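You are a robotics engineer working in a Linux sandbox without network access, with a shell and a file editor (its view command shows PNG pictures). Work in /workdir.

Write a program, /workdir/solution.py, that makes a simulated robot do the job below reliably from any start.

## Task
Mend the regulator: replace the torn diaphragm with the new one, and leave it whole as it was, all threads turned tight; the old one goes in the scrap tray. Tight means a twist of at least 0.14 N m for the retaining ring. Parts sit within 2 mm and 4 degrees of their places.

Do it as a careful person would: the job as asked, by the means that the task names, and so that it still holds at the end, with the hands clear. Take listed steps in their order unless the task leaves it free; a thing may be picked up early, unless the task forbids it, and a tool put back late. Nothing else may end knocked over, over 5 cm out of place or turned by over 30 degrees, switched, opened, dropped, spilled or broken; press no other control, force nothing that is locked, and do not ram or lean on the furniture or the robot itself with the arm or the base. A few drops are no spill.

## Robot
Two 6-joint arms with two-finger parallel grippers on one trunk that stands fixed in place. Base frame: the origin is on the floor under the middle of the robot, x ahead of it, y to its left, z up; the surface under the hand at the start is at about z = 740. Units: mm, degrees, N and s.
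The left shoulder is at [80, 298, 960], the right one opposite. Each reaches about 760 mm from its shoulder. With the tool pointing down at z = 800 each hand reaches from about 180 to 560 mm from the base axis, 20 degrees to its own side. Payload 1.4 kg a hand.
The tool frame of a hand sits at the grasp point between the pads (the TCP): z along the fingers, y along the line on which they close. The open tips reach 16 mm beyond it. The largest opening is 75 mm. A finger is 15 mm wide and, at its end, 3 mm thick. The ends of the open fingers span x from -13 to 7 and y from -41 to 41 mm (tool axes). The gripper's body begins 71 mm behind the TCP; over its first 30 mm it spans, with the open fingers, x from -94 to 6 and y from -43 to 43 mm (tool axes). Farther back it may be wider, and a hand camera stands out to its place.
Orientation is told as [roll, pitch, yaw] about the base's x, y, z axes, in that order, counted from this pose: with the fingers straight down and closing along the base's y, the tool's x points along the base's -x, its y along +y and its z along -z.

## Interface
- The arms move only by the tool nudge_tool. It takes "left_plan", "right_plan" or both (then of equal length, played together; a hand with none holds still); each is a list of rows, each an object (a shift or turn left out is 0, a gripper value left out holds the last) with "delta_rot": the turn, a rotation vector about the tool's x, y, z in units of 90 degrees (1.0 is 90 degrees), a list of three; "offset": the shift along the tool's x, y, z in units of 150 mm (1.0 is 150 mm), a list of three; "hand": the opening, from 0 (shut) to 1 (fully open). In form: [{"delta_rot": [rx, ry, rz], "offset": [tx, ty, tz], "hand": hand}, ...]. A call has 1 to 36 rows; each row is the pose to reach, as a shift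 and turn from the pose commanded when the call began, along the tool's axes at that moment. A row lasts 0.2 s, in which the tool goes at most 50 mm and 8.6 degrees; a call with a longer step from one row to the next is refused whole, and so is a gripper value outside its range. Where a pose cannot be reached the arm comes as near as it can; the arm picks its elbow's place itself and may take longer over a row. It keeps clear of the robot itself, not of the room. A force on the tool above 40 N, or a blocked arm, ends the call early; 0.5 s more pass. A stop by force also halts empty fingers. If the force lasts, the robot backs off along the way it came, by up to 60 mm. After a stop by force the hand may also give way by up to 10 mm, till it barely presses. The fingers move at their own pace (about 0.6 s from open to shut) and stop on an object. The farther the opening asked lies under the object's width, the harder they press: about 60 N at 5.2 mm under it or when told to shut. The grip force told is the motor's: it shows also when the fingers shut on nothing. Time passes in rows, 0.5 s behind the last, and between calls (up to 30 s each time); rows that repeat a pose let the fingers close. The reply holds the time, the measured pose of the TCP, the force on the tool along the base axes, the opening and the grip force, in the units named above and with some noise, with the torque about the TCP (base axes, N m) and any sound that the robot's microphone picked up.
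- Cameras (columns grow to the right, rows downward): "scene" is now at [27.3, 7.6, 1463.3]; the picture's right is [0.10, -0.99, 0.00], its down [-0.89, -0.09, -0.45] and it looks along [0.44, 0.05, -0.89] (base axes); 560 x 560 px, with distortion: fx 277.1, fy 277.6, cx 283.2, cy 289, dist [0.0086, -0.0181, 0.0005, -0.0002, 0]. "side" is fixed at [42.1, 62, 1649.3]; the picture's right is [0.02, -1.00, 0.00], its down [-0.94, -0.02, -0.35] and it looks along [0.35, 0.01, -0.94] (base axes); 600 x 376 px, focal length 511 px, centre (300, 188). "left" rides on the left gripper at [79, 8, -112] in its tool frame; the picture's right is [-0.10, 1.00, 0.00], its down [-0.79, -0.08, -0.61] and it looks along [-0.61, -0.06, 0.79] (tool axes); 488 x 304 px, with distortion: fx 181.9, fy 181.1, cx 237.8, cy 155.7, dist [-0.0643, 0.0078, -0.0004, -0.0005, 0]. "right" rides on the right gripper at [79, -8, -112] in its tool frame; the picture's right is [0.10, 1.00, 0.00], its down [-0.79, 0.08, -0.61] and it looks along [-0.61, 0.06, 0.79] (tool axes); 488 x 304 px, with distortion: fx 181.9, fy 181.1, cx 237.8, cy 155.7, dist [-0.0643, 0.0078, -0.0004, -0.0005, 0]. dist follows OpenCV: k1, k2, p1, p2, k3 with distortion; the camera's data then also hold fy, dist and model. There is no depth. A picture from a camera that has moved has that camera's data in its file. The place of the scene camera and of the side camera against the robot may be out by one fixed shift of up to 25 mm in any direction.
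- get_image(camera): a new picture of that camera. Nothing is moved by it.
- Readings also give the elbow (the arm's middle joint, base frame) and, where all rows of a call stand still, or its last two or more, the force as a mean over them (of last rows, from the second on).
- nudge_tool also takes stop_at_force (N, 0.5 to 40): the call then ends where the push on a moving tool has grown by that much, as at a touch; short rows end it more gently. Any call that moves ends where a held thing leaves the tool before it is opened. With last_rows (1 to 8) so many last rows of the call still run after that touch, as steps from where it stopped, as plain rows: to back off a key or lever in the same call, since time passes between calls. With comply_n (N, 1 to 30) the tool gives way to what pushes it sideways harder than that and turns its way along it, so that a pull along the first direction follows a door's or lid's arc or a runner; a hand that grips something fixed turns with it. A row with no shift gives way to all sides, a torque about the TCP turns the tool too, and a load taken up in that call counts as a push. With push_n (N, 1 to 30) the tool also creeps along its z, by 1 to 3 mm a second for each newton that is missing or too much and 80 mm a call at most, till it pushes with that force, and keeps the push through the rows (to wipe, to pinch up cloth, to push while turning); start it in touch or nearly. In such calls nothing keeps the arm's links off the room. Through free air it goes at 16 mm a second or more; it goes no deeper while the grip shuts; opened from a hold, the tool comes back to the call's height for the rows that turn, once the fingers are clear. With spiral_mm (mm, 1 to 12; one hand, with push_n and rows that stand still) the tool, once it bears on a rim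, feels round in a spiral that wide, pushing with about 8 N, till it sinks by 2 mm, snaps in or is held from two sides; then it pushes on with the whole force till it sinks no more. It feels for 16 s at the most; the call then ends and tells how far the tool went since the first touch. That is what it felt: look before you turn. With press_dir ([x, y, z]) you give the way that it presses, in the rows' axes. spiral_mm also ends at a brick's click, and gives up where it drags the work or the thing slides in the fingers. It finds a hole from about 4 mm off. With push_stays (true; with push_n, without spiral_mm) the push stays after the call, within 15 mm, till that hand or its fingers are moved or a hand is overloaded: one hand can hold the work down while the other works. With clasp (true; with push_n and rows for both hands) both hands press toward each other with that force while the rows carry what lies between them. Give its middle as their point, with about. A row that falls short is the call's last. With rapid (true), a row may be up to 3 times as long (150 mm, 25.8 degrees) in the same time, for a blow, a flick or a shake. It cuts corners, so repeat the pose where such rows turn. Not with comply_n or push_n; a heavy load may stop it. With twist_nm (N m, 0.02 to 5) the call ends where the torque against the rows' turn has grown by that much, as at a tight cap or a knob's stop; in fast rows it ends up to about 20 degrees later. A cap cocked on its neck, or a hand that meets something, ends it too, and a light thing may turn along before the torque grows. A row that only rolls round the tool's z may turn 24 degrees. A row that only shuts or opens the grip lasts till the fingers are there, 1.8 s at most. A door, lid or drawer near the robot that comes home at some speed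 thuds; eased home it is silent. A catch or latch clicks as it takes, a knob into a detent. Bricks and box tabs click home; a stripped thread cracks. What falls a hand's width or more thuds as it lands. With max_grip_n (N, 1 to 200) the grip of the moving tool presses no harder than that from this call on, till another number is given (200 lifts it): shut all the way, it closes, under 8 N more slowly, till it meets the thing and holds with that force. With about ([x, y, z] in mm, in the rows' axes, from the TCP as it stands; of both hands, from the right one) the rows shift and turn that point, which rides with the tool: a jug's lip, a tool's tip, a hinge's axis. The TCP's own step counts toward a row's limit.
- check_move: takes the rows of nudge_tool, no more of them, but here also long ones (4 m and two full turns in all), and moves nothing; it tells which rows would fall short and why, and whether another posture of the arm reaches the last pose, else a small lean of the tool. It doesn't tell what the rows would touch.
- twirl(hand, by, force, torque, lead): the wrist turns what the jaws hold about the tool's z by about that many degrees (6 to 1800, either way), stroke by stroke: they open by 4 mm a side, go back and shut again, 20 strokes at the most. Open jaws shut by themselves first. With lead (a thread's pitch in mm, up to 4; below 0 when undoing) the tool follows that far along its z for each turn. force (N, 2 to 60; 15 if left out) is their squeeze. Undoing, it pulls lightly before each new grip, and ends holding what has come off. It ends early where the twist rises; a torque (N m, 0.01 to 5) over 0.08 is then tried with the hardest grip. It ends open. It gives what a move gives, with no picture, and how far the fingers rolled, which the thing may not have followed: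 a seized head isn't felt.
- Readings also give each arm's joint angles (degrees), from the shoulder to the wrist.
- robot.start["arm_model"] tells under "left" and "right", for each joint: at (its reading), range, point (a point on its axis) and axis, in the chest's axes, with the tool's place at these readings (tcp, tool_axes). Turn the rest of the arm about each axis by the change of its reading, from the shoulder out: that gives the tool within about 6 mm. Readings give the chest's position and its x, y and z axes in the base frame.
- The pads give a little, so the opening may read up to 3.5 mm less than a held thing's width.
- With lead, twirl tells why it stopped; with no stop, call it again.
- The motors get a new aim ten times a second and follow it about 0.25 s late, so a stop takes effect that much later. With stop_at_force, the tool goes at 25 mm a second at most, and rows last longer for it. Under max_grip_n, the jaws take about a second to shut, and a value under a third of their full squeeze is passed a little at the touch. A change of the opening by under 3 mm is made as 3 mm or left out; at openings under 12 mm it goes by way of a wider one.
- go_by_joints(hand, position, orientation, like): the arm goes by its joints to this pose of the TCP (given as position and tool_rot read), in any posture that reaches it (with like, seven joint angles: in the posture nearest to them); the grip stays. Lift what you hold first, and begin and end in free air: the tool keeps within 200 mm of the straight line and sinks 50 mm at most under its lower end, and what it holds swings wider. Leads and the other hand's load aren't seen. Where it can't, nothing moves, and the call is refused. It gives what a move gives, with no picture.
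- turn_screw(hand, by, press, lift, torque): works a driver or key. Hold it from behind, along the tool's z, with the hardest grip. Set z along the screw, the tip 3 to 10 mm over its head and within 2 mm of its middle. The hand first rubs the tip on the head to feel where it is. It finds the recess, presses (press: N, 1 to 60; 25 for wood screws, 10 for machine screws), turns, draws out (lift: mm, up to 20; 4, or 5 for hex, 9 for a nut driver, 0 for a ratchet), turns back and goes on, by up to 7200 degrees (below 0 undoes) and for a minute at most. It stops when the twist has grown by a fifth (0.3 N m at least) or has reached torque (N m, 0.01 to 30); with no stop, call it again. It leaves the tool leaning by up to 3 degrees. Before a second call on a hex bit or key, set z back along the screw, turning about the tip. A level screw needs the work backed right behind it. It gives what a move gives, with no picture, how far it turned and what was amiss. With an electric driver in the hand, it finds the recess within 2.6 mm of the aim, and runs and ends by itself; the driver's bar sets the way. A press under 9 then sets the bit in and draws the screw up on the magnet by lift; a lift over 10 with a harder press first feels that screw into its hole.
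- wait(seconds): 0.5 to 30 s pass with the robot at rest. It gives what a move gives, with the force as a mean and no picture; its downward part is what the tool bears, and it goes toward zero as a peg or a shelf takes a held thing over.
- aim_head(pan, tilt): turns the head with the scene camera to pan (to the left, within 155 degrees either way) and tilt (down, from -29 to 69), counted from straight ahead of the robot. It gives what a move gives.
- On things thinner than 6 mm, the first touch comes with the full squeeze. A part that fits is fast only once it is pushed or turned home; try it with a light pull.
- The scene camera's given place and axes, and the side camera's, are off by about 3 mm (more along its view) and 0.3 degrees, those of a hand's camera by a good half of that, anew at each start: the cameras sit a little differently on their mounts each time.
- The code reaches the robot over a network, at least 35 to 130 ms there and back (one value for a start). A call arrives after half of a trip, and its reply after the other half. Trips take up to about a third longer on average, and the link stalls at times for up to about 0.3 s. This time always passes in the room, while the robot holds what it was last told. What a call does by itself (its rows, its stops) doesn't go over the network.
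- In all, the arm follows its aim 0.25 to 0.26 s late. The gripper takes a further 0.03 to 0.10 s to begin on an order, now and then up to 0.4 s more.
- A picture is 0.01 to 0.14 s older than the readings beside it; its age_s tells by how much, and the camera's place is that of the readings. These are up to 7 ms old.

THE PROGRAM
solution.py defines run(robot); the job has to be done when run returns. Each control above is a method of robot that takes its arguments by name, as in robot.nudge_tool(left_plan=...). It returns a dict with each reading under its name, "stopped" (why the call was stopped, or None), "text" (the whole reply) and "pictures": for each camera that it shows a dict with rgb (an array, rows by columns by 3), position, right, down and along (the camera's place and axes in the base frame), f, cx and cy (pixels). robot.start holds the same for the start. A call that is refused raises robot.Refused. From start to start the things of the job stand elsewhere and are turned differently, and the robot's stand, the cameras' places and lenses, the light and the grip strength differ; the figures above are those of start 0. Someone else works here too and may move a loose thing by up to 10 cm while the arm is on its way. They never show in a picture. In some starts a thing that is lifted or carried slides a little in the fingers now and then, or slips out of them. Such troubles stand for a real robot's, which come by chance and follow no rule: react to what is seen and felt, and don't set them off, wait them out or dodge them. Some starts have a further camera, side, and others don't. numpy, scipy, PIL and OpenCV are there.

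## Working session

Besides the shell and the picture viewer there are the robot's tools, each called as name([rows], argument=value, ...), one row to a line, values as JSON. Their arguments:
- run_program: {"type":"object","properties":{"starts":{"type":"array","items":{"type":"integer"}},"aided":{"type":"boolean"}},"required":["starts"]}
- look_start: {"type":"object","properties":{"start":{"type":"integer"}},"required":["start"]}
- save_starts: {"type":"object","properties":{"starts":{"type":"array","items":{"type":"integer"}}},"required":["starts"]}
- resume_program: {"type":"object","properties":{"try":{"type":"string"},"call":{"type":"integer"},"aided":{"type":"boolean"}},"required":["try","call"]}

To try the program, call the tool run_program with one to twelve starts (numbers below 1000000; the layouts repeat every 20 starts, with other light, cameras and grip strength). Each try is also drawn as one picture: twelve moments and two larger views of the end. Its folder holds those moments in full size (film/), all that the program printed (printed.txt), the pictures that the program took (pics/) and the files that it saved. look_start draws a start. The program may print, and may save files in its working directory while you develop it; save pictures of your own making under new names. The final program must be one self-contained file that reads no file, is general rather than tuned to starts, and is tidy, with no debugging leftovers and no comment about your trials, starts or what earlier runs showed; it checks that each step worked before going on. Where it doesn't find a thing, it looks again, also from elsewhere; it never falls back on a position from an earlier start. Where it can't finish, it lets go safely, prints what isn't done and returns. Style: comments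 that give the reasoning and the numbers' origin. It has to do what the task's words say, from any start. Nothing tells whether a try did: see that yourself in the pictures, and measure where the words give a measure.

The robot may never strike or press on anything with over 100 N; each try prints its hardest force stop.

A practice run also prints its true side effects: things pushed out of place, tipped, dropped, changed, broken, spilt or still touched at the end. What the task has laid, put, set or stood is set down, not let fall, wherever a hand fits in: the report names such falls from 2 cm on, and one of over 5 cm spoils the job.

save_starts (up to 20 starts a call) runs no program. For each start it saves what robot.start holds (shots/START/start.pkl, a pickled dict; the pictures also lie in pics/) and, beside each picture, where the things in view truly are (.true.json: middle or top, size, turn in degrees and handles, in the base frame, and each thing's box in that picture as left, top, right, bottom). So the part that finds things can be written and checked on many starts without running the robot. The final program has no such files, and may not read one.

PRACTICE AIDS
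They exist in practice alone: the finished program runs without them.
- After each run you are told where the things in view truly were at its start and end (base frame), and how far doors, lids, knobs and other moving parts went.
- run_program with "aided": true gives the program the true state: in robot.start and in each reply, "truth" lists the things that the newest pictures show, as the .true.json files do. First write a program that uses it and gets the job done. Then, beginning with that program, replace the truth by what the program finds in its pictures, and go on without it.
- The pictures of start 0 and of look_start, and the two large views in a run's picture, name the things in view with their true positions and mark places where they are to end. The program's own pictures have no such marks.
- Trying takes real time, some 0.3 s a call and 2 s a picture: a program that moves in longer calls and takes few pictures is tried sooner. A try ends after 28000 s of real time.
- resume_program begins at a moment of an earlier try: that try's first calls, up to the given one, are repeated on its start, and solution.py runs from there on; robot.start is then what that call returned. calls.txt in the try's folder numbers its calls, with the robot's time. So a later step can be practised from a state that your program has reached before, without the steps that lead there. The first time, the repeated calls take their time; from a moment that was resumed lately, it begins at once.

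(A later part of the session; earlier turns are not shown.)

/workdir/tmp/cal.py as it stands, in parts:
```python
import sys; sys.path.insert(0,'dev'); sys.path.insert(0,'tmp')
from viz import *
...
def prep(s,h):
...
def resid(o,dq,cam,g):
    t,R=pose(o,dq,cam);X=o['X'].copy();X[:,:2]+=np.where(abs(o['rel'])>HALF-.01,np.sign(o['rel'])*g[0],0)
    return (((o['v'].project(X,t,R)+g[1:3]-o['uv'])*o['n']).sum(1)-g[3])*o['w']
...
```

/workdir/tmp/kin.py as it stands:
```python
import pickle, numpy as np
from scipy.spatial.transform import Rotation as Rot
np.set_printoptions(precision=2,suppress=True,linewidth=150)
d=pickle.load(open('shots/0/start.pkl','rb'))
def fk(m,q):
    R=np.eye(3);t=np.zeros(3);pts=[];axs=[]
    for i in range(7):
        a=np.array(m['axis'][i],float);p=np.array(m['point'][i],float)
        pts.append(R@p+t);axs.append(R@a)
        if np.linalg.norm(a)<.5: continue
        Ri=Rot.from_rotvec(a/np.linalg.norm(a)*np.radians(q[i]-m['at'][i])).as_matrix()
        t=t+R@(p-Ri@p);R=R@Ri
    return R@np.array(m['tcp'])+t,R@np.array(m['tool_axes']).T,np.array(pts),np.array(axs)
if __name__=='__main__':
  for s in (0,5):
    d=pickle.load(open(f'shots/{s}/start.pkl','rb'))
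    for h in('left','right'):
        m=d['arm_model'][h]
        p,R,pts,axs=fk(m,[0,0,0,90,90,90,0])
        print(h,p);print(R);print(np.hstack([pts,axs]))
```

```bash
cd /workdir; cat > tmp/cal2.py <<'EOF'
from cal import *
import scipy.sparse as sp
for s,h in ((0,'left'),(7,'left'),(11,'right'),(12,'right')):
        O=prep(s,h)[:15];N=len(O)
        def f(x):
            e=x[22:].reshape(N,6)
            return np.concatenate([resid(o,x[:6]+x[6:12]*o['tau']+e[i],x[12:18],x[18:22])/.3 for i,o in enumerate(O)]+[x[:6]/3,x[6:12]/.5,x[12:15]/2,x[15:18]/.3,x[18:22]/1,x[22:]/.3])
        r=least_squares(f,np.zeros(22+6*N),loss='soft_l1',max_nfev=15);x=r.x
        print(s,h,'off',x[:6],'k',x[7:11],'cam',x[12:18],'g',x[18:22],'rms %.2f'%(np.sqrt(np.mean(r.fun[:-22-6*N]**2))*.3))
        e=x[22:].reshape(N,6)
        for i,o in enumerate(O):
            print('   ',e[i]+x[6:12]*(o['tau']-np.mean([o['tau'] for o in O],0)),'dq',np.round(o['q']-O[i-1]['q']).astype(int),'tau',o['tau'][1:])
EOF
cd tmp; sed -i "s#sys.path.insert(0,'dev'); sys.path.insert(0,'tmp')#import os; os.chdir('/workdir'); sys.path.insert(0,'dev'); sys.path.insert(0,'tmp')#" cal.py; time OMP_NUM_THREADS=1 python3 cal2.py
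```

```text
0 left off [ 1.25 -0.37  0.13 -1.82  1.25  0.87] k [-0.12  0.3  -0.2   0.2 ] cam [ 0.38 -0.49  0.11 -0.63 -0.46  0.22] g [-1.19 -0.33 -0.24  1.03] rms 1.12
    [ 0.14 -0.14  0.04 -0.13  0.02  0.13] dq [ 11   1 -23  21   0   0] tau [ 6.73  4.86  0.46  0.   -0.  ]
    [-0.07 -0.29  0.18  0.06  0.17 -0.06] dq [  5   8  -2 -14   0   0] tau [ 7.81  4.89  0.64  0.   -0.  ]
    [-0.03 -0.07  0.09 -0.11  0.14 -0.08] dq [ 0  4  3 -7  0  0] tau [ 8.03  4.66  0.64  0.   -0.  ]
    [ 0.02  0.08 -0.07 -0.31 -0.2   0.08] dq [ 1  1 -1  4 12 34] tau [ 8.03  4.58  0.56 -0.08 -0.  ]
    [ 0.09 -0.05  0.1  -0.08  0.11 -0.15] dq [ -1  -1   1  -3 -11 -33] tau [ 7.99  4.61  0.62 -0.01 -0.  ]
    [-0.02 -0.09  0.12  0.18  0.62 -0.25] dq [ -2   0  -2   4 -13 -36] tau [ 8.02  4.62  0.56  0.08 -0.  ]
    [-0.04 -0.04  0.1  -0.11  0.17 -0.09] dq [ 1  0  2 -4 11 34] tau [ 7.99  4.61  0.62  0.01 -0.  ]
    [ 0.04  0.01 -0.05 -0.14  0.24 -0.35] dq [  0  -9  18 -24   1   1] tau [ 6.77  4.53  0.93 -0.   -0.  ]
    [ 0.08 -0.22  0.11  0.02 -0.01 -0.  ] dq [-3  4 -3 20  0  0] tau [ 6.8   4.    0.48 -0.   -0.  ]
    [ 0.3   0.12 -0.23 -0.4  -0.33  0.32] dq [-1  1 -2  6  9 48] tau [ 6.82  3.92  0.36 -0.06 -0.  ]
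    [-0.16 -0.11 -0.03  0.32  0.7  -0.02] dq [  2   0   0   0 -17 -96] tau [ 6.84  3.9   0.36  0.06 -0.  ]
    [-0.13  0.05 -0.12 -0.2   0.1  -0.22] dq [-13   9 -17  22 -16  35] tau [ 7.96  3.95  0.04  0.17 -0.  ]
    [ 0.16  0.38 -0.04 -0.45 -0.37  0.51] dq [21  0  0 -1 48 24] tau [ 7.95  3.97  0.06 -0.16  0.  ]
    [ 0.47  0.41 -0.23 -0.52 -0.24  0.62] dq [-10   8  -6   4 -23 -11] tau [ 8.64  3.78 -0.07 -0.    0.  ]
    [ 0.36 -0.42  0.16  0.11  0.07  0.4 ] dq [-11 -26  31 -27  -1  -1] tau [ 5.78  4.04  0.44  0.   -0.  ]
7 left off [-1.3   0.06 -0.04  1.23  0.01  1.18] k [ 0.02  0.1   0.57 -0.08] cam [-0.26 -0.08 -0.14  0.2   0.54 -1.04] g [-0.1   0.02 -0.14 -0.07] rms 0.33
    [-0.02 -0.29  0.09  0.27 -0.13  0.23] dq [  8   1 -23  21   0   2] tau [ 7.53  4.92  0.47  0.   -0.  ]
    [-0.   -0.11  0.12  0.32 -0.01  0.06] dq [  3   9  -4 -12   0   1] tau [ 8.67  4.97  0.64  0.   -0.  ]
    [-0.05  0.04  0.04  0.18  0.04  0.01] dq [ 0  4  3 -7  0  0] tau [ 8.92  4.8   0.65  0.   -0.  ]
    [-0.1   0.24  0.06  0.02  0.26 -0.18] dq [ 1  1 -2  5 12 35] tau [ 8.97  4.73  0.55 -0.08 -0.  ]
    [ 0.02  0.12  0.07  0.16 -0.01 -0.02] dq [ -1  -1   3  -5 -12 -34] tau [ 8.86  4.73  0.63 -0.   -0.  ]
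    [ 0.07 -0.27  0.15  0.48 -0.1   0.17] dq [ -1   0  -2   5 -12 -35] tau [ 8.9   4.75  0.57  0.08 -0.  ]
    [-0.05  0.11  0.06  0.13 -0.03  0.06] dq [ 1  0  2 -4 11 34] tau [ 8.85  4.73  0.62  0.   -0.  ]
    [ 0.    0.32  0.05  0.21 -0.12 -0.04] dq [  0 -10  19 -25   1   0] tau [ 7.6   4.64  0.94 -0.   -0.  ]
    [-0.09  0.18 -0.05 -0.06 -0.1   0.06] dq [-2  6 -8 24 -1 -2] tau [ 7.99  4.25  0.47  0.   -0.  ]
    [ 0.05 -0.06  0.05  0.21  0.08 -0.23] dq [-2  2 -1  4  9 47] tau [ 8.08  4.14  0.37 -0.06 -0.  ]
    [-0.14 -0.12  0.07  0.17 -0.1   0.33] dq [  2   0   0   1 -18 -96] tau [ 8.03  4.11  0.35  0.06 -0.  ]
    [-0.25 -0.58 -0.23  0.04 -0.05  0.33] dq [-11  10 -20  23 -15  36] tau [ 9.22  4.2   0.04  0.17 -0.  ]
    [-0.38  0.38 -0.1  -0.51  0.17  0.03] dq [20 -2  4 -4 48 23] tau [ 8.95  4.17  0.08 -0.17  0.  ]
    [-0.13  0.03 -0.3  -0.26  0.3   0.38] dq [ -9   9 -10   6 -23 -10] tau [ 9.78  4.07 -0.06 -0.01  0.  ]
    [-0.21  0.06 -0.11 -0.16 -0.19 -0.03] dq [ -9 -29  39 -30  -2  -1] tau [ 6.63  4.14  0.43  0.   -0.  ]
11 right off [ 0.37 -0.13  0.06 -0.67  0.29  0.65] k [-0.14  0.31 -0.14  0.14] cam [ 0.22  0.09  0.    0.31 -0.19  0.43] g [-0.34  0.14 -0.1   0.3 ] rms 0.73
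    [ 0.09 -0.01 -0.11 -0.22  0.    0.  ] dq [18 -8 -6 13 -1  0] tau [ 9.88  5.03  0.47  0.   -0.  ]
    [-0.09 -0.08  0.13 -0.02  0.01  0.09] dq [  5   7  -4 -10   0   0] tau [10.69  5.17  0.63  0.   -0.  ]
    [-0.03 -0.04  0.15  0.    0.05 -0.01] dq [ 0  2  4 -7  0  0] tau [10.81  5.09  0.64  0.   -0.  ]
    [-0.08  0.14  0.09 -0.15  0.1  -0.03] dq [ -1   2  -2   4 -11 -34] tau [10.89  5.02  0.57  0.08 -0.  ]
    [-0.09 -0.    0.15 -0.01  0.09 -0.  ] dq [ 0 -1  2 -4 11 34] tau [10.85  5.05  0.62  0.   -0.  ]
    [-0.01 -0.07  0.06 -0.07 -0.14  0.13] dq [ 1  0 -2  4 12 35] tau [10.84  5.04  0.57 -0.08 -0.  ]
    [ 0.03 -0.03  0.19  0.05  0.03 -0.03] dq [ -1   0   3  -4 -11 -34] tau [10.83  5.04  0.62 -0.   -0.  ]
    [-0.03  0.09  0.01 -0.16  0.06 -0.04] dq [  0 -12  25 -29   0   0] tau [ 9.55  5.    0.94  0.   -0.  ]
    [ 0.25 -0.26  0.05  0.24  0.08 -0.06] dq [-3  4 -5 23  0  0] tau [ 9.6   4.57  0.48 -0.   -0.  ]
    [-0.11 -0.04 -0.14  0.1   0.26  0.02] dq [  0   1  -2   6  -9 -48] tau [ 9.63  4.46  0.36  0.06 -0.  ]
    [ 0.33 -0.05 -0.19 -0.14 -0.4   0.28] dq [-2  0  1 -1 18 96] tau [ 9.61  4.44  0.37 -0.06 -0.  ]
    [ 0.11  0.01 -0.05  0.01 -0.22  0.13] dq [  8  11 -24  25  16 -38] tau [10.72  4.52  0.08 -0.17  0.  ]
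    [-0.09 -0.06 -0.12  0.02  0.32 -0.06] dq [-17   0   0   0 -49 -19] tau [10.72  4.5   0.08  0.17 -0.  ]
    [ 0.02  0.25 -0.11 -0.25  0.05  0.13] dq [  8  10 -15  10  24   9] tau [11.39  4.44 -0.06  0.    0.  ]
    [ 0.06  0.04 -0.05 -0.07  0.01  0.09] dq [-18 -17  25 -29   1   1] tau [10.41  4.77  0.44 -0.   -0.  ]
12 right off [ 0.17 -0.04 -0.03  0.63  1.49  1.43] k [-0.07  0.06  0.49  0.05] cam [-0.14  0.34 -0.11  0.69  0.4   0.7 ] g [-0.26  0.06 -0.1  -0.07] rms 0.21
    [ 0.05 -0.26  0.01  0.27  0.03  0.07] dq [ 23  -1 -20  20  -2  -1] tau [7.44 4.9  0.47 0.   0.  ]
    [-0.02 -0.1   0.06  0.17 -0.03  0.12] dq [  4   8  -3 -12   1   0] tau [ 8.5   4.96  0.64 -0.    0.  ]
    [ 0.13 -0.05  0.05  0.17 -0.07  0.06] dq [ 0  3  4 -7  0  0] tau [ 8.61  4.76  0.65 -0.    0.  ]
    [ 0.08 -0.09  0.22  0.49  0.08  0.07] dq [ -2   2  -2   4 -12 -34] tau [8.72 4.69 0.56 0.08 0.  ]
    [-0.06  0.01  0.08  0.13 -0.    0.15] dq [ 1  0  2 -4 11 34] tau [8.69 4.7  0.62 0.   0.  ]
    [-0.14 -0.1  -0.06  0.01  0.19 -0.05] dq [ 1  0 -2  4 12 35] tau [ 8.69  4.71  0.57 -0.08  0.  ]
    [ 0.06 -0.03  0.1   0.19 -0.02  0.06] dq [ -1   0   2  -4 -11 -35] tau [ 8.67  4.73  0.63 -0.    0.  ]
    [ 0.17 -0.06  0.03  0.28 -0.13  0.11] dq [  0 -10  19 -25  -1   0] tau [7.42 4.63 0.94 0.   0.  ]
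    [ 0.05 -0.08  0.07  0.16  0.04  0.03] dq [-3  7 -7 22 -1 -3] tau [7.8  4.16 0.48 0.01 0.  ]
    [-0.07 -0.04  0.18  0.42  0.18  0.22] dq [  0   1  -3   7  -8 -49] tau [7.88 4.11 0.35 0.06 0.  ]
    [ 0.01  0.25 -0.28 -0.39  0.29 -0.08] dq [-1  0  1  0 16 96] tau [ 7.81  4.06  0.34 -0.05  0.  ]
    [-0.15  0.21 -0.06 -0.44  0.02  0.04] dq [ 10   8 -16  18  20 -35] tau [ 8.84  4.17  0.11 -0.18  0.  ]
    [-0.07 -0.15 -0.01  0.03  0.41  0.09] dq [-20   2  -3   4 -50 -23] tau [ 8.98  4.15  0.04  0.16 -0.  ]
    [-0.19  0.13  0.   -0.43  0.24  0.22] dq [10  8 -7  4 24 11] tau [ 9.64  4.02 -0.07  0.   -0.  ]
    [ 0.32  0.35 -0.43 -0.46  0.22  0.28] dq [-23 -26  35 -30   1   3] tau [ 6.84  4.21  0.45 -0.01  0.  ]
real	0m10.958s
user	0m10.892s
sys	0m0.047s
```

```bash
cd /workdir; ls; ls dev tmp runs; cat dev/lib0.py
```

```text
dev
pics
runs
shots
solution.py
start0
tmp
dev:
e1.py
e2.py
e3.py
e4.py
e5.py
e6.py
geo.py
ik.py
lib0.py
mont.py
vis0.py
viz.py

runs:
002_start17
003_start17
004_start17
005_start17
006_start17
007_start0
007_start11
007_start12
007_start18
007_start3
007_start7

tmp:
a.png
b.png
cal.pkl
cal.py
cal2.py
kin.py
o.py
s.py
scenes.png
sides.png
import pickle, time
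import numpy as np
from scipy.spatial.transform import Rotation as Rot
np.set_printoptions(precision=2,suppress=True,linewidth=170)
R0=np.diag([-1.,1.,-1.])
def rot(v): return Rot.from_rotvec(np.radians(np.asarray(v,float))).as_matrix()
def rotvec(R): return np.degrees(Rot.from_matrix(R).as_rotvec())
def down(yaw,tilt=0): return rot([0,0,yaw])@R0@rot([0,tilt,0])
LOG=[]
class Bot:
    def __init__(s,robot):
        s.r=robot; s.last=robot.start; s.truth=robot.start.get('truth')
    def call(s,name,show=False,**k):
        t=time.time()
        o=getattr(s.r,name)(**k)
        if 'left_position' in o: s.last=o
        if show: print(name,{a:b for a,b in k.items() if 'plan' not in a},'keys',list(o),'pics',list(o.get('pictures',{})),'real %.2f'%(time.time()-t),'\n',o['text'])
        return o
    def pose(s,h):
        o=s.last
        return np.array(o[h+'_position']),Rot.from_euler('xyz',o[h+'_tool_rot'],degrees=True).as_matrix()@R0
    def st(s,h,tag=''):
        o=s.last
        print(tag,'t',o['time_s'],h,o[h+'_position'],o[h+'_tool_rot'],'F',o[h+'_force'],'T',o[h+'_wrist_torque'],'w',o[h+'_width'],o[h+'_grasp_force'],'q',o[h+'_joint angles'],o.get('stopped'))
    def shift(s,h,dp,dr=(0,0,0),hand=None,mm=25,deg=7,hold=0,show=False,**k):
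        p,R=s.pose(h)
        o=R.T@np.asarray(dp,float); w=R.T@np.asarray(dr,float)
        n=int(max(1,np.ceil(np.linalg.norm(o)/mm),np.ceil(np.linalg.norm(w)/deg)))
        assert n+hold<=36,n
        rows=[dict(offset=list(o*min(1,i/n)/150),delta_rot=list(w*min(1,i/n)/90)) for i in range(1,n+hold+1)]
        if hand is not None:
            for r in rows: r['hand']=hand
        return s.call('nudge_tool',show=show,**{h+'_plan':rows},**k)
    def goto(s,h,p,R,it=2,**k):
        for i in range(it):
            p0,Rn=s.pose(h)
            s.shift(h,np.asarray(p)-p0,rotvec(R@Rn.T),**k)
            s.st(h,'goto%d'%i)
    def pic(s,cam,tag=''):
        o=s.r.get_image(camera=cam)
        LOG.append(dict(tag=tag,cam=cam,pic=dict(o['pictures'][cam]),reading={k:v for k,v in s.last.items() if k!='pictures'},truth=o.get('truth'),text=o['text']))
        return o
def save(): pickle.dump(LOG,open('log.pkl','wb'))
def thing(truth,name):
    for t in (truth['things'] if isinstance(truth,dict) else truth):
        if t['name']==name: return t
def tr(o,names=('retaining ring','purge cover','regulator case','torn diaphragm')):
    print('     ',' | '.join('%s %s y%s t%s'%(t['name'].split()[-1],[int(x) for x in t['centre']],t['yaw'],t['tilt']) for t in o.get('truth') or [] if t['name'] in names))
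def extra(o):
    a,b=o['text'].split('time_s',1)
    return (a+b.split('head pan, tilt')[-1].split(']',1)[-1]).replace('\n',' ; ')
```

```bash
cd /workdir; cat dev/ik.py; cat dev/vis0.py; cat dev/viz.py; cat dev/mont.py
```

```text
import numpy as np
from scipy.spatial.transform import Rotation as Rot
R0=np.diag([-1.,1.,-1.])
def rot(v): return Rot.from_rotvec(np.radians(np.asarray(v,float))).as_matrix()
def down(yaw,tilt=0): return rot([0,0,yaw])@R0@rot([0,tilt,0])
L1,L2=264.,np.hypot(245,60)
def ik(h,p,R):
    s=1 if h=='left' else -1
    P5=np.asarray(p,float)+R@[-44,0,-166.3]
    b=np.arctan2(P5[1]-300*s,P5[0]-60)
    u=np.array([np.cos(b),np.sin(b),0]);n=np.array([-u[1],u[0],0]);z=R[:,2]
    side=np.arcsin(np.clip(z@n,-1,1)); d=z-(z@n)*n; d/=np.linalg.norm(d)
    W=P5-73.9*d
    r=(W-[60,300*s,0])@u-20; hgt=W[2]-960; D=np.hypot(r,hgt)
    Dc=min(D,L1+L2-1e-6)
    a=np.arctan2(hgt,r)+np.arccos((L1**2+Dc**2-L2**2)/(2*L1*Dc))
    q2=90-np.degrees(a)
    bend=180-np.degrees(np.arccos((L1**2+L2**2-Dc**2)/(2*L1*L2)))
    q3=bend+13.76
    pitch=np.degrees(np.arctan2(-d@u,-d[2]))
    q4=pitch-q2-q3+180
    x0=np.cross(n,d)
    q6=np.degrees(np.arctan2(np.cross(x0,R[:,0])@-z,x0@R[:,0]))*s
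    E=np.array([60,300*s,960])+u*(20+L1*np.cos(a))+np.array([0,0,L1*np.sin(a)])
    return np.array([-s*np.degrees(b),q2,q3,q4,90+s*np.degrees(side),q6]),L1+L2-D,(E,W,P5)
if __name__=='__main__':
    np.set_printoptions(precision=1,suppress=True)
    for h,p,e in (('left',[325.4,60,835.2],[-0.3,-39.9,-119.7]),('right',[329.7,77.8,877.3],[0.4,-44.7,89.5]),('right',[336.5,79.5,842.4],[0.3,-45.7,45.0]),('left',[378.7,7.2,932.5],[-1.1,-.1,.2])):
        print(ik(h,p,Rot.from_euler('xyz',e,degrees=True).as_matrix()@R0)[:2])
    for R in (rot([0,0,-30])@rot([90,0,0])@R0, down(60,-90)):
        print(ik('right',[330,20,1150],R)[:2])
import numpy as np, cv2
from scipy.spatial.transform import Rotation as Rot
from scipy.ndimage import uniform_filter1d, gaussian_filter1d
def rot(v): return Rot.from_rotvec(np.radians(np.asarray(v,float))).as_matrix()
def rotvec(R): return np.degrees(Rot.from_matrix(R).as_rotvec())
MAT_Z=751.
HALF=np.array([140.,280.])
class View:
    def __init__(s,pic):
        s.rgb=np.asarray(pic['rgb'],np.float32); s.h,s.w=s.rgb.shape[:2]
        s.f=np.array([pic['f'],pic.get('fy',pic['f'])]); s.c=np.array([pic['cx'],pic['cy']])
        s.dist=np.asarray(pic.get('dist',np.zeros(5)),float)
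        s.t=np.array(pic['position'],float); s.R=Rot.from_matrix(np.array([pic['right'],pic['down'],pic['along']],float).T).as_matrix()
    def project(s,X,t=None,R=None):
        c=(np.asarray(X,float)-(s.t if t is None else t))@(s.R if R is None else R)
        z=np.maximum(c[...,2],1e-3); x,y=c[...,0]/z,c[...,1]/z
        k1,k2,p1,p2,k3=s.dist; r2=x*x+y*y
        far=r2>4; r2=np.minimum(r2,4)
        g=1+r2*(k1+r2*(k2+r2*k3))
        return np.stack([x*g+2*p1*x*y+p2*(r2+2*x*x)*~far,y*g+p1*(r2+2*y*y)*~far+2*p2*x*y],-1)*s.f+s.c
    def inside(s,uv,m=1): return (uv[...,0]>=m)&(uv[...,1]>=m)&(uv[...,0]<=s.w-1-m)&(uv[...,1]<=s.h-1-m)
    def colours(s,uv):
        m=np.clip(uv,-1e4,1e4).astype(np.float32).reshape(len(uv),-1,2)
        return cv2.remap(s.rgb,m[...,0],m[...,1],cv2.INTER_LINEAR,borderMode=cv2.BORDER_CONSTANT).reshape(uv.shape[:-1]+(3,))
def blueness(c): return np.log((c[...,2]+4)/(c[...,0]+4))
def outline(centre,step=5):
    P,T=[],[]
    cs=HALF*np.array([[1,1],[-1,1],[-1,-1],[1,-1],[1,1]])
    for a,b in zip(cs,cs[1:]):
        n=int(np.linalg.norm(b-a)/step); P.append(np.linspace(a,b,n+1)[2:-2]); T.append(np.tile((b-a)/np.linalg.norm(b-a),(n-3,1)))
    P,T=np.vstack(P),np.vstack(T)
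    return np.c_[P+centre[:2],np.full(len(P),MAT_Z)],np.c_[T,np.zeros(len(T))]
def profiles(v,X,T,reach,wide=1.):
    u=v.project(X); tg=v.project(X+T*.2)-u; ln=np.linalg.norm(tg,axis=1)+1e-9; tg/=ln[:,None]
    n=np.c_[-tg[:,1],tg[:,0]]
    n*=np.sign(((v.project(X+np.cross(T,[0,0,.2]))-u)*n).sum(1))[:,None]
    s=np.arange(-reach,reach+.01,.5)
    line=u[:,None]+s[None,:,None]*n[:,None]
    c=sum(v.colours(line+k*wide*tg[:,None]) for k in(-1,0,1))/3
    return u,n,s,c,v.inside(line,2),ln*5
def mat_colour(v,centre):
    g=np.stack(np.meshgrid(np.linspace(-.8,.8,15),np.linspace(-.9,.9,31)),-1).reshape(-1,2)*HALF+centre[:2]
    uv=v.project(np.c_[g,np.full(len(g),MAT_Z)]); c=v.colours(uv[v.inside(uv)])
    c=c[c[:,1]>.6*np.percentile(c[:,1],85)]
    return np.median(c,0)
def mat_edges(v,centre,reach,mat):
    X,T=outline(centre)
    ok=v.inside(v.project(X),-reach); X,T=X[ok],T[ok]
    u,n,s,c,ins,scale=profiles(v,X,T,reach+6)
    m=uniform_filter1d(c,7,axis=1); a,b=m[:,:-12],m[:,12:]; s0=s[6:-6]
    drop=blueness(a)-blueness(b)
    good=(abs(blueness(a)-blueness(mat))<.13)&(drop>.11)&(drop<.65)&(b[...,1]>.6*a[...,1])&(b[...,1]<1.7*a[...,1])&(a[...,1]>.3*mat[1])&ins[:,:-12]&ins[:,12:]&(abs(s0)<=reach)
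    g=-np.gradient(gaussian_filter1d(blueness(c),2,axis=1),axis=1)[:,6:-6]
    k=np.argmax(np.where(good,g,-1),1); i=np.arange(len(k)); ok=good[i,k]&(k>0)&(k<len(s0)-1)
    i,k=i[ok],k[ok]
    l,c0,r=g[i,k-1],g[i,k],g[i,k+1]; ok=(c0>=l)&(c0>=r)
    d=s0[k]+.25*(l-r)/np.minimum(l-2*c0+r,-1e-9)
    i,d=i[ok],d[ok]
    return X[i],u[i]+d[:,None]*n[i],n[i],np.minimum(1,scale[i]*5/3)
def solve(res,x0,prior,scale,weight=1,its=6):
    x=np.array(x0,float)
    for it in range(its):
        r=res(x); J=np.stack([(res(x+e*1e-3)-r)/1e-3 for e in np.eye(len(x))],1)
        w=weight/(1+(r/scale)**2)**2/scale**2
        H=J.T@(J*w[:,None])+np.diag(1/np.square(prior))
        x=x-np.linalg.solve(H,J.T@(w*r)+x/np.square(prior))
    return x,res(x),np.linalg.inv(H)
def fit_mat(v,centre,reaches=(36,12,4,3)):
    t0,R0=v.t.copy(),v.R.copy(); x=np.zeros(6); prior=np.array([25,25,15,5,5,5.])
    for reach in reaches:
        mat=mat_colour(v,centre)
        X,uv,n,w=mat_edges(v,centre,reach,mat)
        res=lambda x:((v.project(X,t0+x[:3],rot(x[3:])@R0)-uv)*n).sum(1)
        for sc in (reach/1.5,reach/3,reach/5): x,r,C=solve(res,x,prior,sc,w,3)
        v.t,v.R=t0+x[:3],rot(x[3:])@R0
    return x,r,C,(X,uv,n,w)
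import pickle,numpy as np,cv2
from scipy.spatial.transform import Rotation as Rot
np.set_printoptions(precision=2,suppress=True,linewidth=170)
def campose(p): return np.array(p['position'],float),np.array([p['right'],p['down'],p['along']],float).T
def proj(p,X,pose=None):
    t,R=pose or campose(p)
    c=(np.atleast_2d(X)-t)@R
    x,y=c[:,0]/c[:,2],c[:,1]/c[:,2]
    k1,k2,p1,p2,k3=p.get('dist',[0]*5)
    r2=x*x+y*y;g=1+k1*r2+k2*r2*r2+k3*r2**3
    uv=np.stack([p['cx']+p['f']*(x*g+2*p1*x*y+p2*(r2+2*x*x)),p['cy']+p.get('fy',p['f'])*(y*g+p1*(r2+2*y*y)+2*p2*x*y)],1)
    uv[(c[:,2]<5)|(r2>4.5)]=np.nan
    return uv
def circ(c,r,n=60):
    a=np.linspace(0,2*np.pi,n,endpoint=False)
    return np.asarray(c,float)+r*np.stack([np.cos(a),np.sin(a),0*a],1)
def draw(im,uv,sc,col=(255,0,255),off=(0,0)):
    for u,v in uv:
        if np.isfinite(u) and abs(u)<3000 and abs(v)<3000: cv2.circle(im,(int(round(((u-off[0]+.5)*sc-.5)*4)),int(round(((v-off[1]+.5)*sc-.5)*4))),3,col,-1,cv2.LINE_AA,2)
def big(p,sc): return cv2.resize(np.ascontiguousarray(p['rgb']),None,fx=sc,fy=sc,interpolation=cv2.INTER_CUBIC)
def savem(ims,cols,fn):
    h=max(i.shape[0] for i in ims);w=max(i.shape[1] for i in ims)
    W=np.zeros((h*((len(ims)+cols-1)//cols),w*cols,3),np.uint8)
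    for k,i in enumerate(ims): W[h*(k//cols):h*(k//cols)+i.shape[0],w*(k%cols):w*(k%cols)+i.shape[1]]=i
    cv2.imwrite(fn,W[...,::-1])
def truth(s):
    import json,glob
    seen={}
    for f in glob.glob(f'/workdir/shots/{s%20}/pics/*.true.json'):
        for o in json.load(open(f))['things']: seen[o['name']]=o
    return seen
def rays(p,uv,pose=None):
    t,R=pose or campose(p)
    K=np.array([[p['f'],0,p['cx']],[0,p.get('fy',p['f']),p['cy']],[0,0,1]])
    n=cv2.undistortPointsIter(np.asarray(uv,float).reshape(-1,1,2),K,np.asarray(p.get('dist',[0]*5),float),None,None,(3,50,1e-9)).reshape(-1,2)
    return t,np.c_[n,np.ones(len(n))]@R.T
def onplane(p,uv,v,ax=2,pose=None):
    t,d=rays(p,uv,pose); return t+d*((v-t[ax])/d[:,ax])[:,None]
def toolpose(r,h): return np.array(r[h+'_position']),Rot.from_euler('xyz',r[h+'_tool_rot'],degrees=True).as_matrix()@np.diag([-1.,1,-1])
def incam(e):
    p,R=toolpose(e['reading'],e['cam']);t,C=campose(e['pic']);return R.T@(t-p),R.T@C
def tri(obs):
    A=np.zeros((3,3));b=np.zeros(3)
    for t,d in obs:
        d=d.ravel()/np.linalg.norm(d);M=np.eye(3)-np.outer(d,d);A+=M;b+=M@t
    return np.linalg.solve(A,b)
import sys
from PIL import Image, ImageDraw
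# usage: mont.py out cols scale [crop=l,t,r,b] files...
out,cols,sc=sys.argv[1],int(sys.argv[2]),float(sys.argv[3]); fs=sys.argv[4:]
crop=None
if fs[0].startswith('crop='): crop=tuple(map(int,fs[0][5:].split(','))); fs=fs[1:]
ims=[Image.open(f).convert('RGB') for f in fs]
if crop: ims=[i.crop(crop) for i in ims]
ims=[i.resize((int(i.width*sc),int(i.height*sc)),Image.BICUBIC) for i in ims]
w=max(i.width for i in ims);h=max(i.height for i in ims)
W=Image.new('RGB',(w*cols,h*((len(ims)+cols-1)//cols)))
for k,i in enumerate(ims):
    ImageDraw.Draw(i).text((3,3),fs[k].split('/')[-1][:-4],fill=(255,0,255))
    W.paste(i,(w*(k%cols),h*(k//cols)))
W.save(out)
```

View /workdir/start0/pics/000_scene.png

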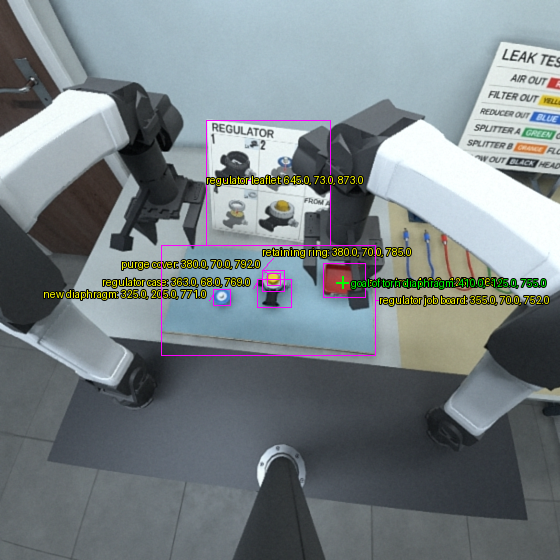

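```bash
cd /workdir; cat dev/e4.py; echo ------; cat dev/e5.py; echo ------; cat dev/e6.py; echo -----; cat runs/006_start17/printed.txt | cut -c1-260 | head -80; ls runs/007_start0 runs/007_start0/pics | head -80
```

```text
def run(robot):
    b=Bot(robot)
    c=np.array(thing(b.truth,'retaining ring')['centre'])
    b.goto('right',[330,-250,950],down(0),it=1)
    # low views of the case
    for yaw,tilt,d,z in ((-90,45,-10,835),(-60,45,-10,835),(-120,40,-10,835)):
        R=down(yaw,-tilt); u=rot([0,0,yaw])@[1,0,0]
        b.goto('left',np.r_[(c-u*d)[:2],880],R,it=1)
        b.goto('left',np.r_[(c-u*d)[:2],z],R,it=1)
        b.pic('left')
    b.goto('left',[330,150,900],down(-90),it=1)
    for yaw,tilt,d,z in ((90,45,-10,835),(45,45,-10,835)):
        R=down(yaw,-tilt); u=rot([0,0,yaw])@[1,0,0]
        b.goto('left',[330,290,900],down(0),it=1)
        b.goto('right',np.r_[(c-u*d)[:2],880],R,it=1)
        b.goto('right',np.r_[(c-u*d)[:2],z],R,it=1)
        b.pic('right')
    # the left hand from the side
    b.goto('right',[380,-130,900],down(90,-45),it=2)
    for yaw,hand in ((0,1),(0,0),(-90,0),(-90,1),(-45,1)):
        b.goto('left',[380,10,930],down(yaw),it=1,hand=hand,hold=3)
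        b.pic('right'); b.pic('scene'); b.pic('side')
    save()
------
def run(robot):
    b=Bot(robot)
    b.goto('left',[300,330,950],down(0),it=1)
    b.goto('right',[330,-80,1050],down(30,-45),it=1)
    for R in (down(60,-90),down(60,-90)@rot([0,0,45]),down(60,-90)@rot([0,0,90])):
        b.goto('right',[330,20,1150],R,it=2)
        for hand in (1,0):
            b.shift('right',[0,0,0],hand=hand,hold=3)
            b.pic('scene')
    b.goto('left',[300,200,1100],down(-90,-60),it=2)
    b.pic('left')
    b.shift('right',[0,0,0],hand=1,hold=3)
    b.pic('left')
    save()
------
def run(robot):
    b=Bot(robot)
    c=np.array(thing(b.truth,'retaining ring')['centre'])
    rng=np.random.default_rng(1)
    def park(h):
        s=1 if h=='left' else -1
        p,R=b.pose(h)
        if p[2]<900: b.goto(h,[p[0],p[1],920],R,it=1)
        b.goto(h,[300,370*s,960],down(0),it=1)
    park('left');park('right')
    b.pic('scene','parked')
    for h in ('left','right'):
        s=1 if h=='left' else -1
        sh=np.array([60,300*s]);
        for off,z,dy,tilt,side in (((-30,60*s),900,0,12,0),((0,0),870,0,20,0),((0,0),835,0,20,0),((0,0),835,35,20,0),((0,0),835,0,20,0),((0,0),835,-35,20,0),((0,0),835,0,20,0),
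                              ((0,0),835,0,35,0),((-50,60*s),800,0,12,0),((-50,60*s),800,50,12,0),((-50,60*s),800,-50,12,0),((-50,70*s),830,0,0,25),((-50,70*s),830,0,0,-25),((-50,70*s),800,0,-10,0),((-55,135) if s>0 else (30,-195),820,0,12,0)):
            q=c[:2]+off;d=q-sh;n=np.linalg.norm(d)
            if n>505: q=sh+d*505/n
            if tilt<5 and n>440: q=sh+d*440/n
            q[0]=max(q[0],305)
            yaw=np.degrees(np.arctan2(d[1],d[0]))
            b.goto(h,np.r_[q,z],down(yaw+dy,-tilt)@rot([side,0,0]),it=1,hold=2)
            b.pic(h)
        for hand in (0,.3,.8,1):
            b.shift(h,[0,0,0],hand=hand,hold=3); b.pic(h,'hand')
        park(h)
    LOG[0]['arm_model']=robot.start['arm_model']
    save()
-----
goto0 t 2.0 left [299.7, 329.8, 950.8] [0.3, -0.1, 0.1] F [-2.4, 0.0, -0.6] T [0.02, -0.03, 0.07] w 75.1 0.1 q [-5.9, 3.2, 0.0, 108.0, 68.7, 90.3, -5.7] None
goto0 t 4.2 right [329.3, -78.7, 1048.9] [-0.2, -44.5, 29.8] F [1.0, 1.4, 2.2] T [-0.04, 0.02, -0.03] w 75.1 0.0 q [42.6, -12.3, 0.0, 108.3, 40.3, 99.1, 9.2] None
goto0 t 6.4 right [331.1, 17.7, 1152.0] [-178.7, -89.3, -120.9] F [-1.1, -0.3, 1.1] T [-0.04, 0.0, -0.01] w 75.1 0.1 q [42.4, -19.9, 0.0, 127.2, -18.0, 72.0, 0.2] None
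goto1 t 7.1 right [329.6, 18.9, 1148.6] [-24.8, -89.8, 84.9] F [0.8, -0.7, -0.9] T [0.03, -0.03, 0.01] w 75.1 0.0 q [43.2, -20.0, 0.0, 127.0, -16.8, 73.1, -0.2] None
goto0 t 12.7 right [328.1, 21.5, 1153.4] [90.3, -45.4, -30.6] F [-0.3, 0.4, -0.9] T [0.01, -0.07, 0.01] w 0.0 43.9 q [37.6, -17.4, 0.0, 127.5, -20.3, 68.0, 44.7] None
goto1 t 13.6 right [330.0, 19.9, 1149.0] [89.7, -44.8, -29.8] F [0.1, -0.5, 0.2] T [-0.03, 0.03, -0.02] w 0.0 44.4 q [36.9, -16.9, 0.0, 127.9, -20.8, 66.9, 45.1] None
goto0 t 19.3 right [330.1, 20.1, 1152.3] [90.0, -0.1, -29.9] F [-0.2, -0.1, 0.0] T [0.01, -0.08, -0.03] w 0.0 38.2 q [34.4, -14.3, 0.0, 132.6, -28.3, 64.3, 89.9] None
goto1 t 20.1 right [330.3, 19.9, 1150.5] [90.0, -0.1, -30.0] F [0.3, -0.2, 0.5] T [0.01, -0.01, -0.01] w 0.0 38.6 q [34.3, -14.3, 0.0, 133.0, -28.7, 64.3, 89.9] None
goto0 t 27.1 left [299.7, 222.5, 1072.4] [-10.8, -51.0, -67.3] F [-1.2, -0.3, -1.5] T [0.02, 0.01, -0.01] w 75.1 0.1 q [-6.5, -8.0, 0.0, 97.6, 87.3, 38.3, -77.4] None
goto1 t 27.9 left [300.1, 220.7, 1073.9] [-9.9, -51.4, -68.7] F [-1.0, 0.2, -0.8] T [0.01, -0.05, -0.01] w 75.1 0.1 q [-6.2, -8.1, 0.0, 97.4, 87.4, 38.0, -78.0] None
runs/007_start0:
calls.txt
film
film.png
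log.pkl
pics
printed.txt
solution.py

runs/007_start0/pics:
000_left.json
000_left.png
000_right.json
000_right.png
000_scene.json
000_scene.png
000_side.json
000_side.png
003_scene.json
003_scene.png
005_left.json
005_left.png
008_left.json
008_left.png
010_left.json
010_left.png
012_left.json
012_left.png
015_left.json
015_left.png
017_left.json
017_left.png
019_left.json
019_left.png
022_left.json
022_left.png
024_left.json
024_left.png
026_left.json
026_left.png
029_left.json
029_left.png
031_left.json
031_left.png
034_left.json
034_left.png
036_left.json
036_left.png
038_left.json
038_left.png
041_left.json
041_left.png
043_left.json
043_left.png
045_left.json
045_left.png
048_left.json
048_left.png
053_right.json
053_right.png
055_right.json
055_right.png
057_right.json
057_right.png
060_right.json
060_right.png
062_right.json
062_right.png
064_right.json
064_right.png
067_right.json
067_right.png
069_right.json
069_right.png
071_right.json
071_right.png
074_right.json
074_right.png
076_right.json
076_right.png
```

```bash
cd /workdir; cat dev/geo.py; cat tmp/cal.py; cat tmp/cal2.py; cat tmp/kin.py
```

```text
import sys; sys.path.insert(0,'/workdir/dev')
from ik import *
from scipy.spatial import cKDTree
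def box(lo,hi,s=8):
    g=[np.linspace(a,b,max(2,int((b-a)/s)+1)) for a,b in zip(lo,hi)]
    P=np.stack(np.meshgrid(*g,indexing='ij'),-1).reshape(-1,3)
    return P[((P==np.array(lo))|(P==np.array(hi))).any(1)]
def cyl(a,b,r,s=12):
    a=np.array(a,float);b=np.array(b,float);d=b-a;u=np.cross(d,[.3,.5,.81]);u/=np.linalg.norm(u);v=np.cross(d,u);v/=np.linalg.norm(v)
    return np.array([a+d*t+r*(np.cos(k)*u+np.sin(k)*v) for t in np.linspace(0,1,int(np.linalg.norm(d)/s)+2) for k in np.linspace(0,6.28,16,endpoint=False)]+[a,b])
def fingers(w):
    P=[]
    for z in np.arange(16,-59,-4.):
        x0=np.interp(-z,[-16,25,58],[-9,-35,-80]);th=np.interp(-z,[-16,0,25,58],[3,5,12,24])
        for x in np.linspace(x0,6,5):
            for s in(1,-1):
                P+= [[x,s*w/2,z],[x,s*(w/2+th),z]]
    return np.array(P)
def body(h,w):
    s=1 if h=='left' else -1; e=max(43,w/2+27)
    return np.vstack([box([-94,-e,-71],[6,e,-56]),box([-94,-43,-101],[6,43,-71]),cyl([-44,0,-101],[-44,0,-195],33),cyl([-15,8*s,-118],[80,8*s,-118],7),box([70,8*s-14,-136],[102,8*s+14,-104])])
def arm(h,p,R,w):
    q,m,(E,W,P5)=ik(h,p,R)
    d=(P5-W)/73.9;n=np.cross([0,0,1],W-E);n/=np.linalg.norm(n);o=np.cross(n,d)*-1
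    return fingers(w)@R.T+p,np.vstack([body(h,w)@R.T+p,cyl(P5+o*30,P5+o*100,33),cyl(W-n*45,W+n*45,36),cyl(W,P5+o*60,30),cyl(E,W,42)]),q,m
LIM=np.array([[-148,173],[-88,118],[2,175],[-88,88],[2,178],[-118,118]])
def jm(q): return np.minimum(q-LIM[:,0],LIM[:,1]-q).min()
def boxd(P,lo,hi): return np.linalg.norm(np.maximum(0,np.maximum(np.array(lo)-P,P-np.array(hi))),axis=1).min()
LAY=[(330,70),(330,20),(330,-30),(380,120),(380,70),(380,-30),(430,20),(480,70),(480,20),(480,-30),(480,-80)]
def bearing(h,c): return np.degrees(np.arctan2(c[1]-(300 if h=='left' else -300),c[0]-60))
def env(P,c):
    return min(boxd(P,[-100,-440,780],[165,440,895]),boxd(P,[c[0]-15,c[1]-250,751],[c[0]+75,c[1]-140,779]),boxd(P,[c[0]-78,c[1]+112,751],[c[0]-32,c[1]+158,778]),boxd(P,[c[0]+145,-600,740],[900,600,1005]))
import sys; import os; os.chdir('/workdir'); sys.path.insert(0,'dev'); sys.path.insert(0,'tmp')
from viz import *
from vis0 import *
from kin import fk
from scipy.optimize import least_squares
D=pickle.load(open('tmp/cal.pkl','rb'))
J=[0,1,3,4,5,6]
def prep(s,h):
    m=pickle.load(open(f'shots/{s}/start.pkl','rb'))['arm_model'][h];out=[]
    c=np.array(truth(s)['regulator job board']['centre'])
    for cam,tag,r,pic,t,R,C,E,res in D[s]:
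        if cam!=h: continue
        p,Rt,pts,axs=fk(m,r[h+'_joint angles']);pts=pts[J]+[0,0,960];axs=axs[J];p=p+[0,0,960]
        v=View(pic|{'rgb':np.zeros((304,488,3))})
        ms=[(2,.5*(pts[1]+pts[2]),1.3),(3,.5*(pts[2]+pts[3]),1.0),(4,pts[4],.45),(6,p+Rt@[-44,0,-120],.9)]
        tau=np.array([sum(np.cross(q-pts[i],[0,0,-9.81*w])@axs[i] for k,q,w in ms if k>i)/1000 for i in range(6)])
        X=E[0].copy();out.append(dict(v=v,pts=pts,axs=axs,tau=tau,X=X,uv=E[1],n=E[2],w=np.sqrt(E[3])*(abs(res)<.7),rel=(X-c)[:,:2],q=np.array(r[h+'_joint angles'])[J],p=p,Rt=Rt,tag=tag))
    return out
def pose(o,dq,cam):
    v=o['v'];t=v.t+o['Rt']@cam[:3];R=rot(o['Rt']@cam[3:])@v.R
    for i in range(5,-1,-1):
        Q=rot(o['axs'][i]*dq[i]);t=o['pts'][i]+Q@(t-o['pts'][i]);R=Q@R
    return t,R
def resid(o,dq,cam,g):
    t,R=pose(o,dq,cam);X=o['X'].copy();X[:,:2]+=np.where(abs(o['rel'])>HALF-.01,np.sign(o['rel'])*g[0],0)
    return (((o['v'].project(X,t,R)+g[1:3]-o['uv'])*o['n']).sum(1)-g[3])*o['w']
if __name__=='__main__':
  for s in D:
    for h in('left','right'):
        O=prep(s,h)[:15]
        for mode in (0,1):
            def f(x):
                return np.concatenate([resid(o,x[:6]+mode*x[6:12]*o['tau'],x[12:18],x[18:22])/.3 for o in O]+[x[:6]/3,x[6:12]/.5,x[12:15]/2,x[15:18]/.3,x[18:22]/1])
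            r=least_squares(f,np.zeros(22));x=r.x
            print(s,h,mode,'off',x[:6],'k',x[7:11],'cam',x[12:18],'g',x[18:],'rms %.2f'%(np.sqrt(np.mean(r.fun[:-22]**2))*.3))
from cal import *
import scipy.sparse as sp
for s,h in ((0,'left'),(7,'left'),(11,'right'),(12,'right')):
        O=prep(s,h)[:15];N=len(O)
        def f(x):
            e=x[22:].reshape(N,6)
            return np.concatenate([resid(o,x[:6]+x[6:12]*o['tau']+e[i],x[12:18],x[18:22])/.3 for i,o in enumerate(O)]+[x[:6]/3,x[6:12]/.5,x[12:15]/2,x[15:18]/.3,x[18:22]/1,x[22:]/.3])
        r=least_squares(f,np.zeros(22+6*N),loss='soft_l1',max_nfev=15);x=r.x
        print(s,h,'off',x[:6],'k',x[7:11],'cam',x[12:18],'g',x[18:22],'rms %.2f'%(np.sqrt(np.mean(r.fun[:-22-6*N]**2))*.3))
        e=x[22:].reshape(N,6)
        for i,o in enumerate(O):
            print('   ',e[i]+x[6:12]*(o['tau']-np.mean([o['tau'] for o in O],0)),'dq',np.round(o['q']-O[i-1]['q']).astype(int),'tau',o['tau'][1:])
import pickle, numpy as np
from scipy.spatial.transform import Rotation as Rot
np.set_printoptions(precision=2,suppress=True,linewidth=150)
d=pickle.load(open('shots/0/start.pkl','rb'))
def fk(m,q):
    R=np.eye(3);t=np.zeros(3);pts=[];axs=[]
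    for i in range(7):
        a=np.array(m['axis'][i],float);p=np.array(m['point'][i],float)
        pts.append(R@p+t);axs.append(R@a)
        if np.linalg.norm(a)<.5: continue
        Ri=Rot.from_rotvec(a/np.linalg.norm(a)*np.radians(q[i]-m['at'][i])).as_matrix()
        t=t+R@(p-Ri@p);R=R@Ri
    return R@np.array(m['tcp'])+t,R@np.array(m['tool_axes']).T,np.array(pts),np.array(axs)
if __name__=='__main__':
  for s in (0,5):
    d=pickle.load(open(f'shots/{s}/start.pkl','rb'))
    for h in('left','right'):
        m=d['arm_model'][h]
        p,R,pts,axs=fk(m,[0,0,0,90,90,90,0])
        print(h,p);print(R);print(np.hstack([pts,axs]))
```

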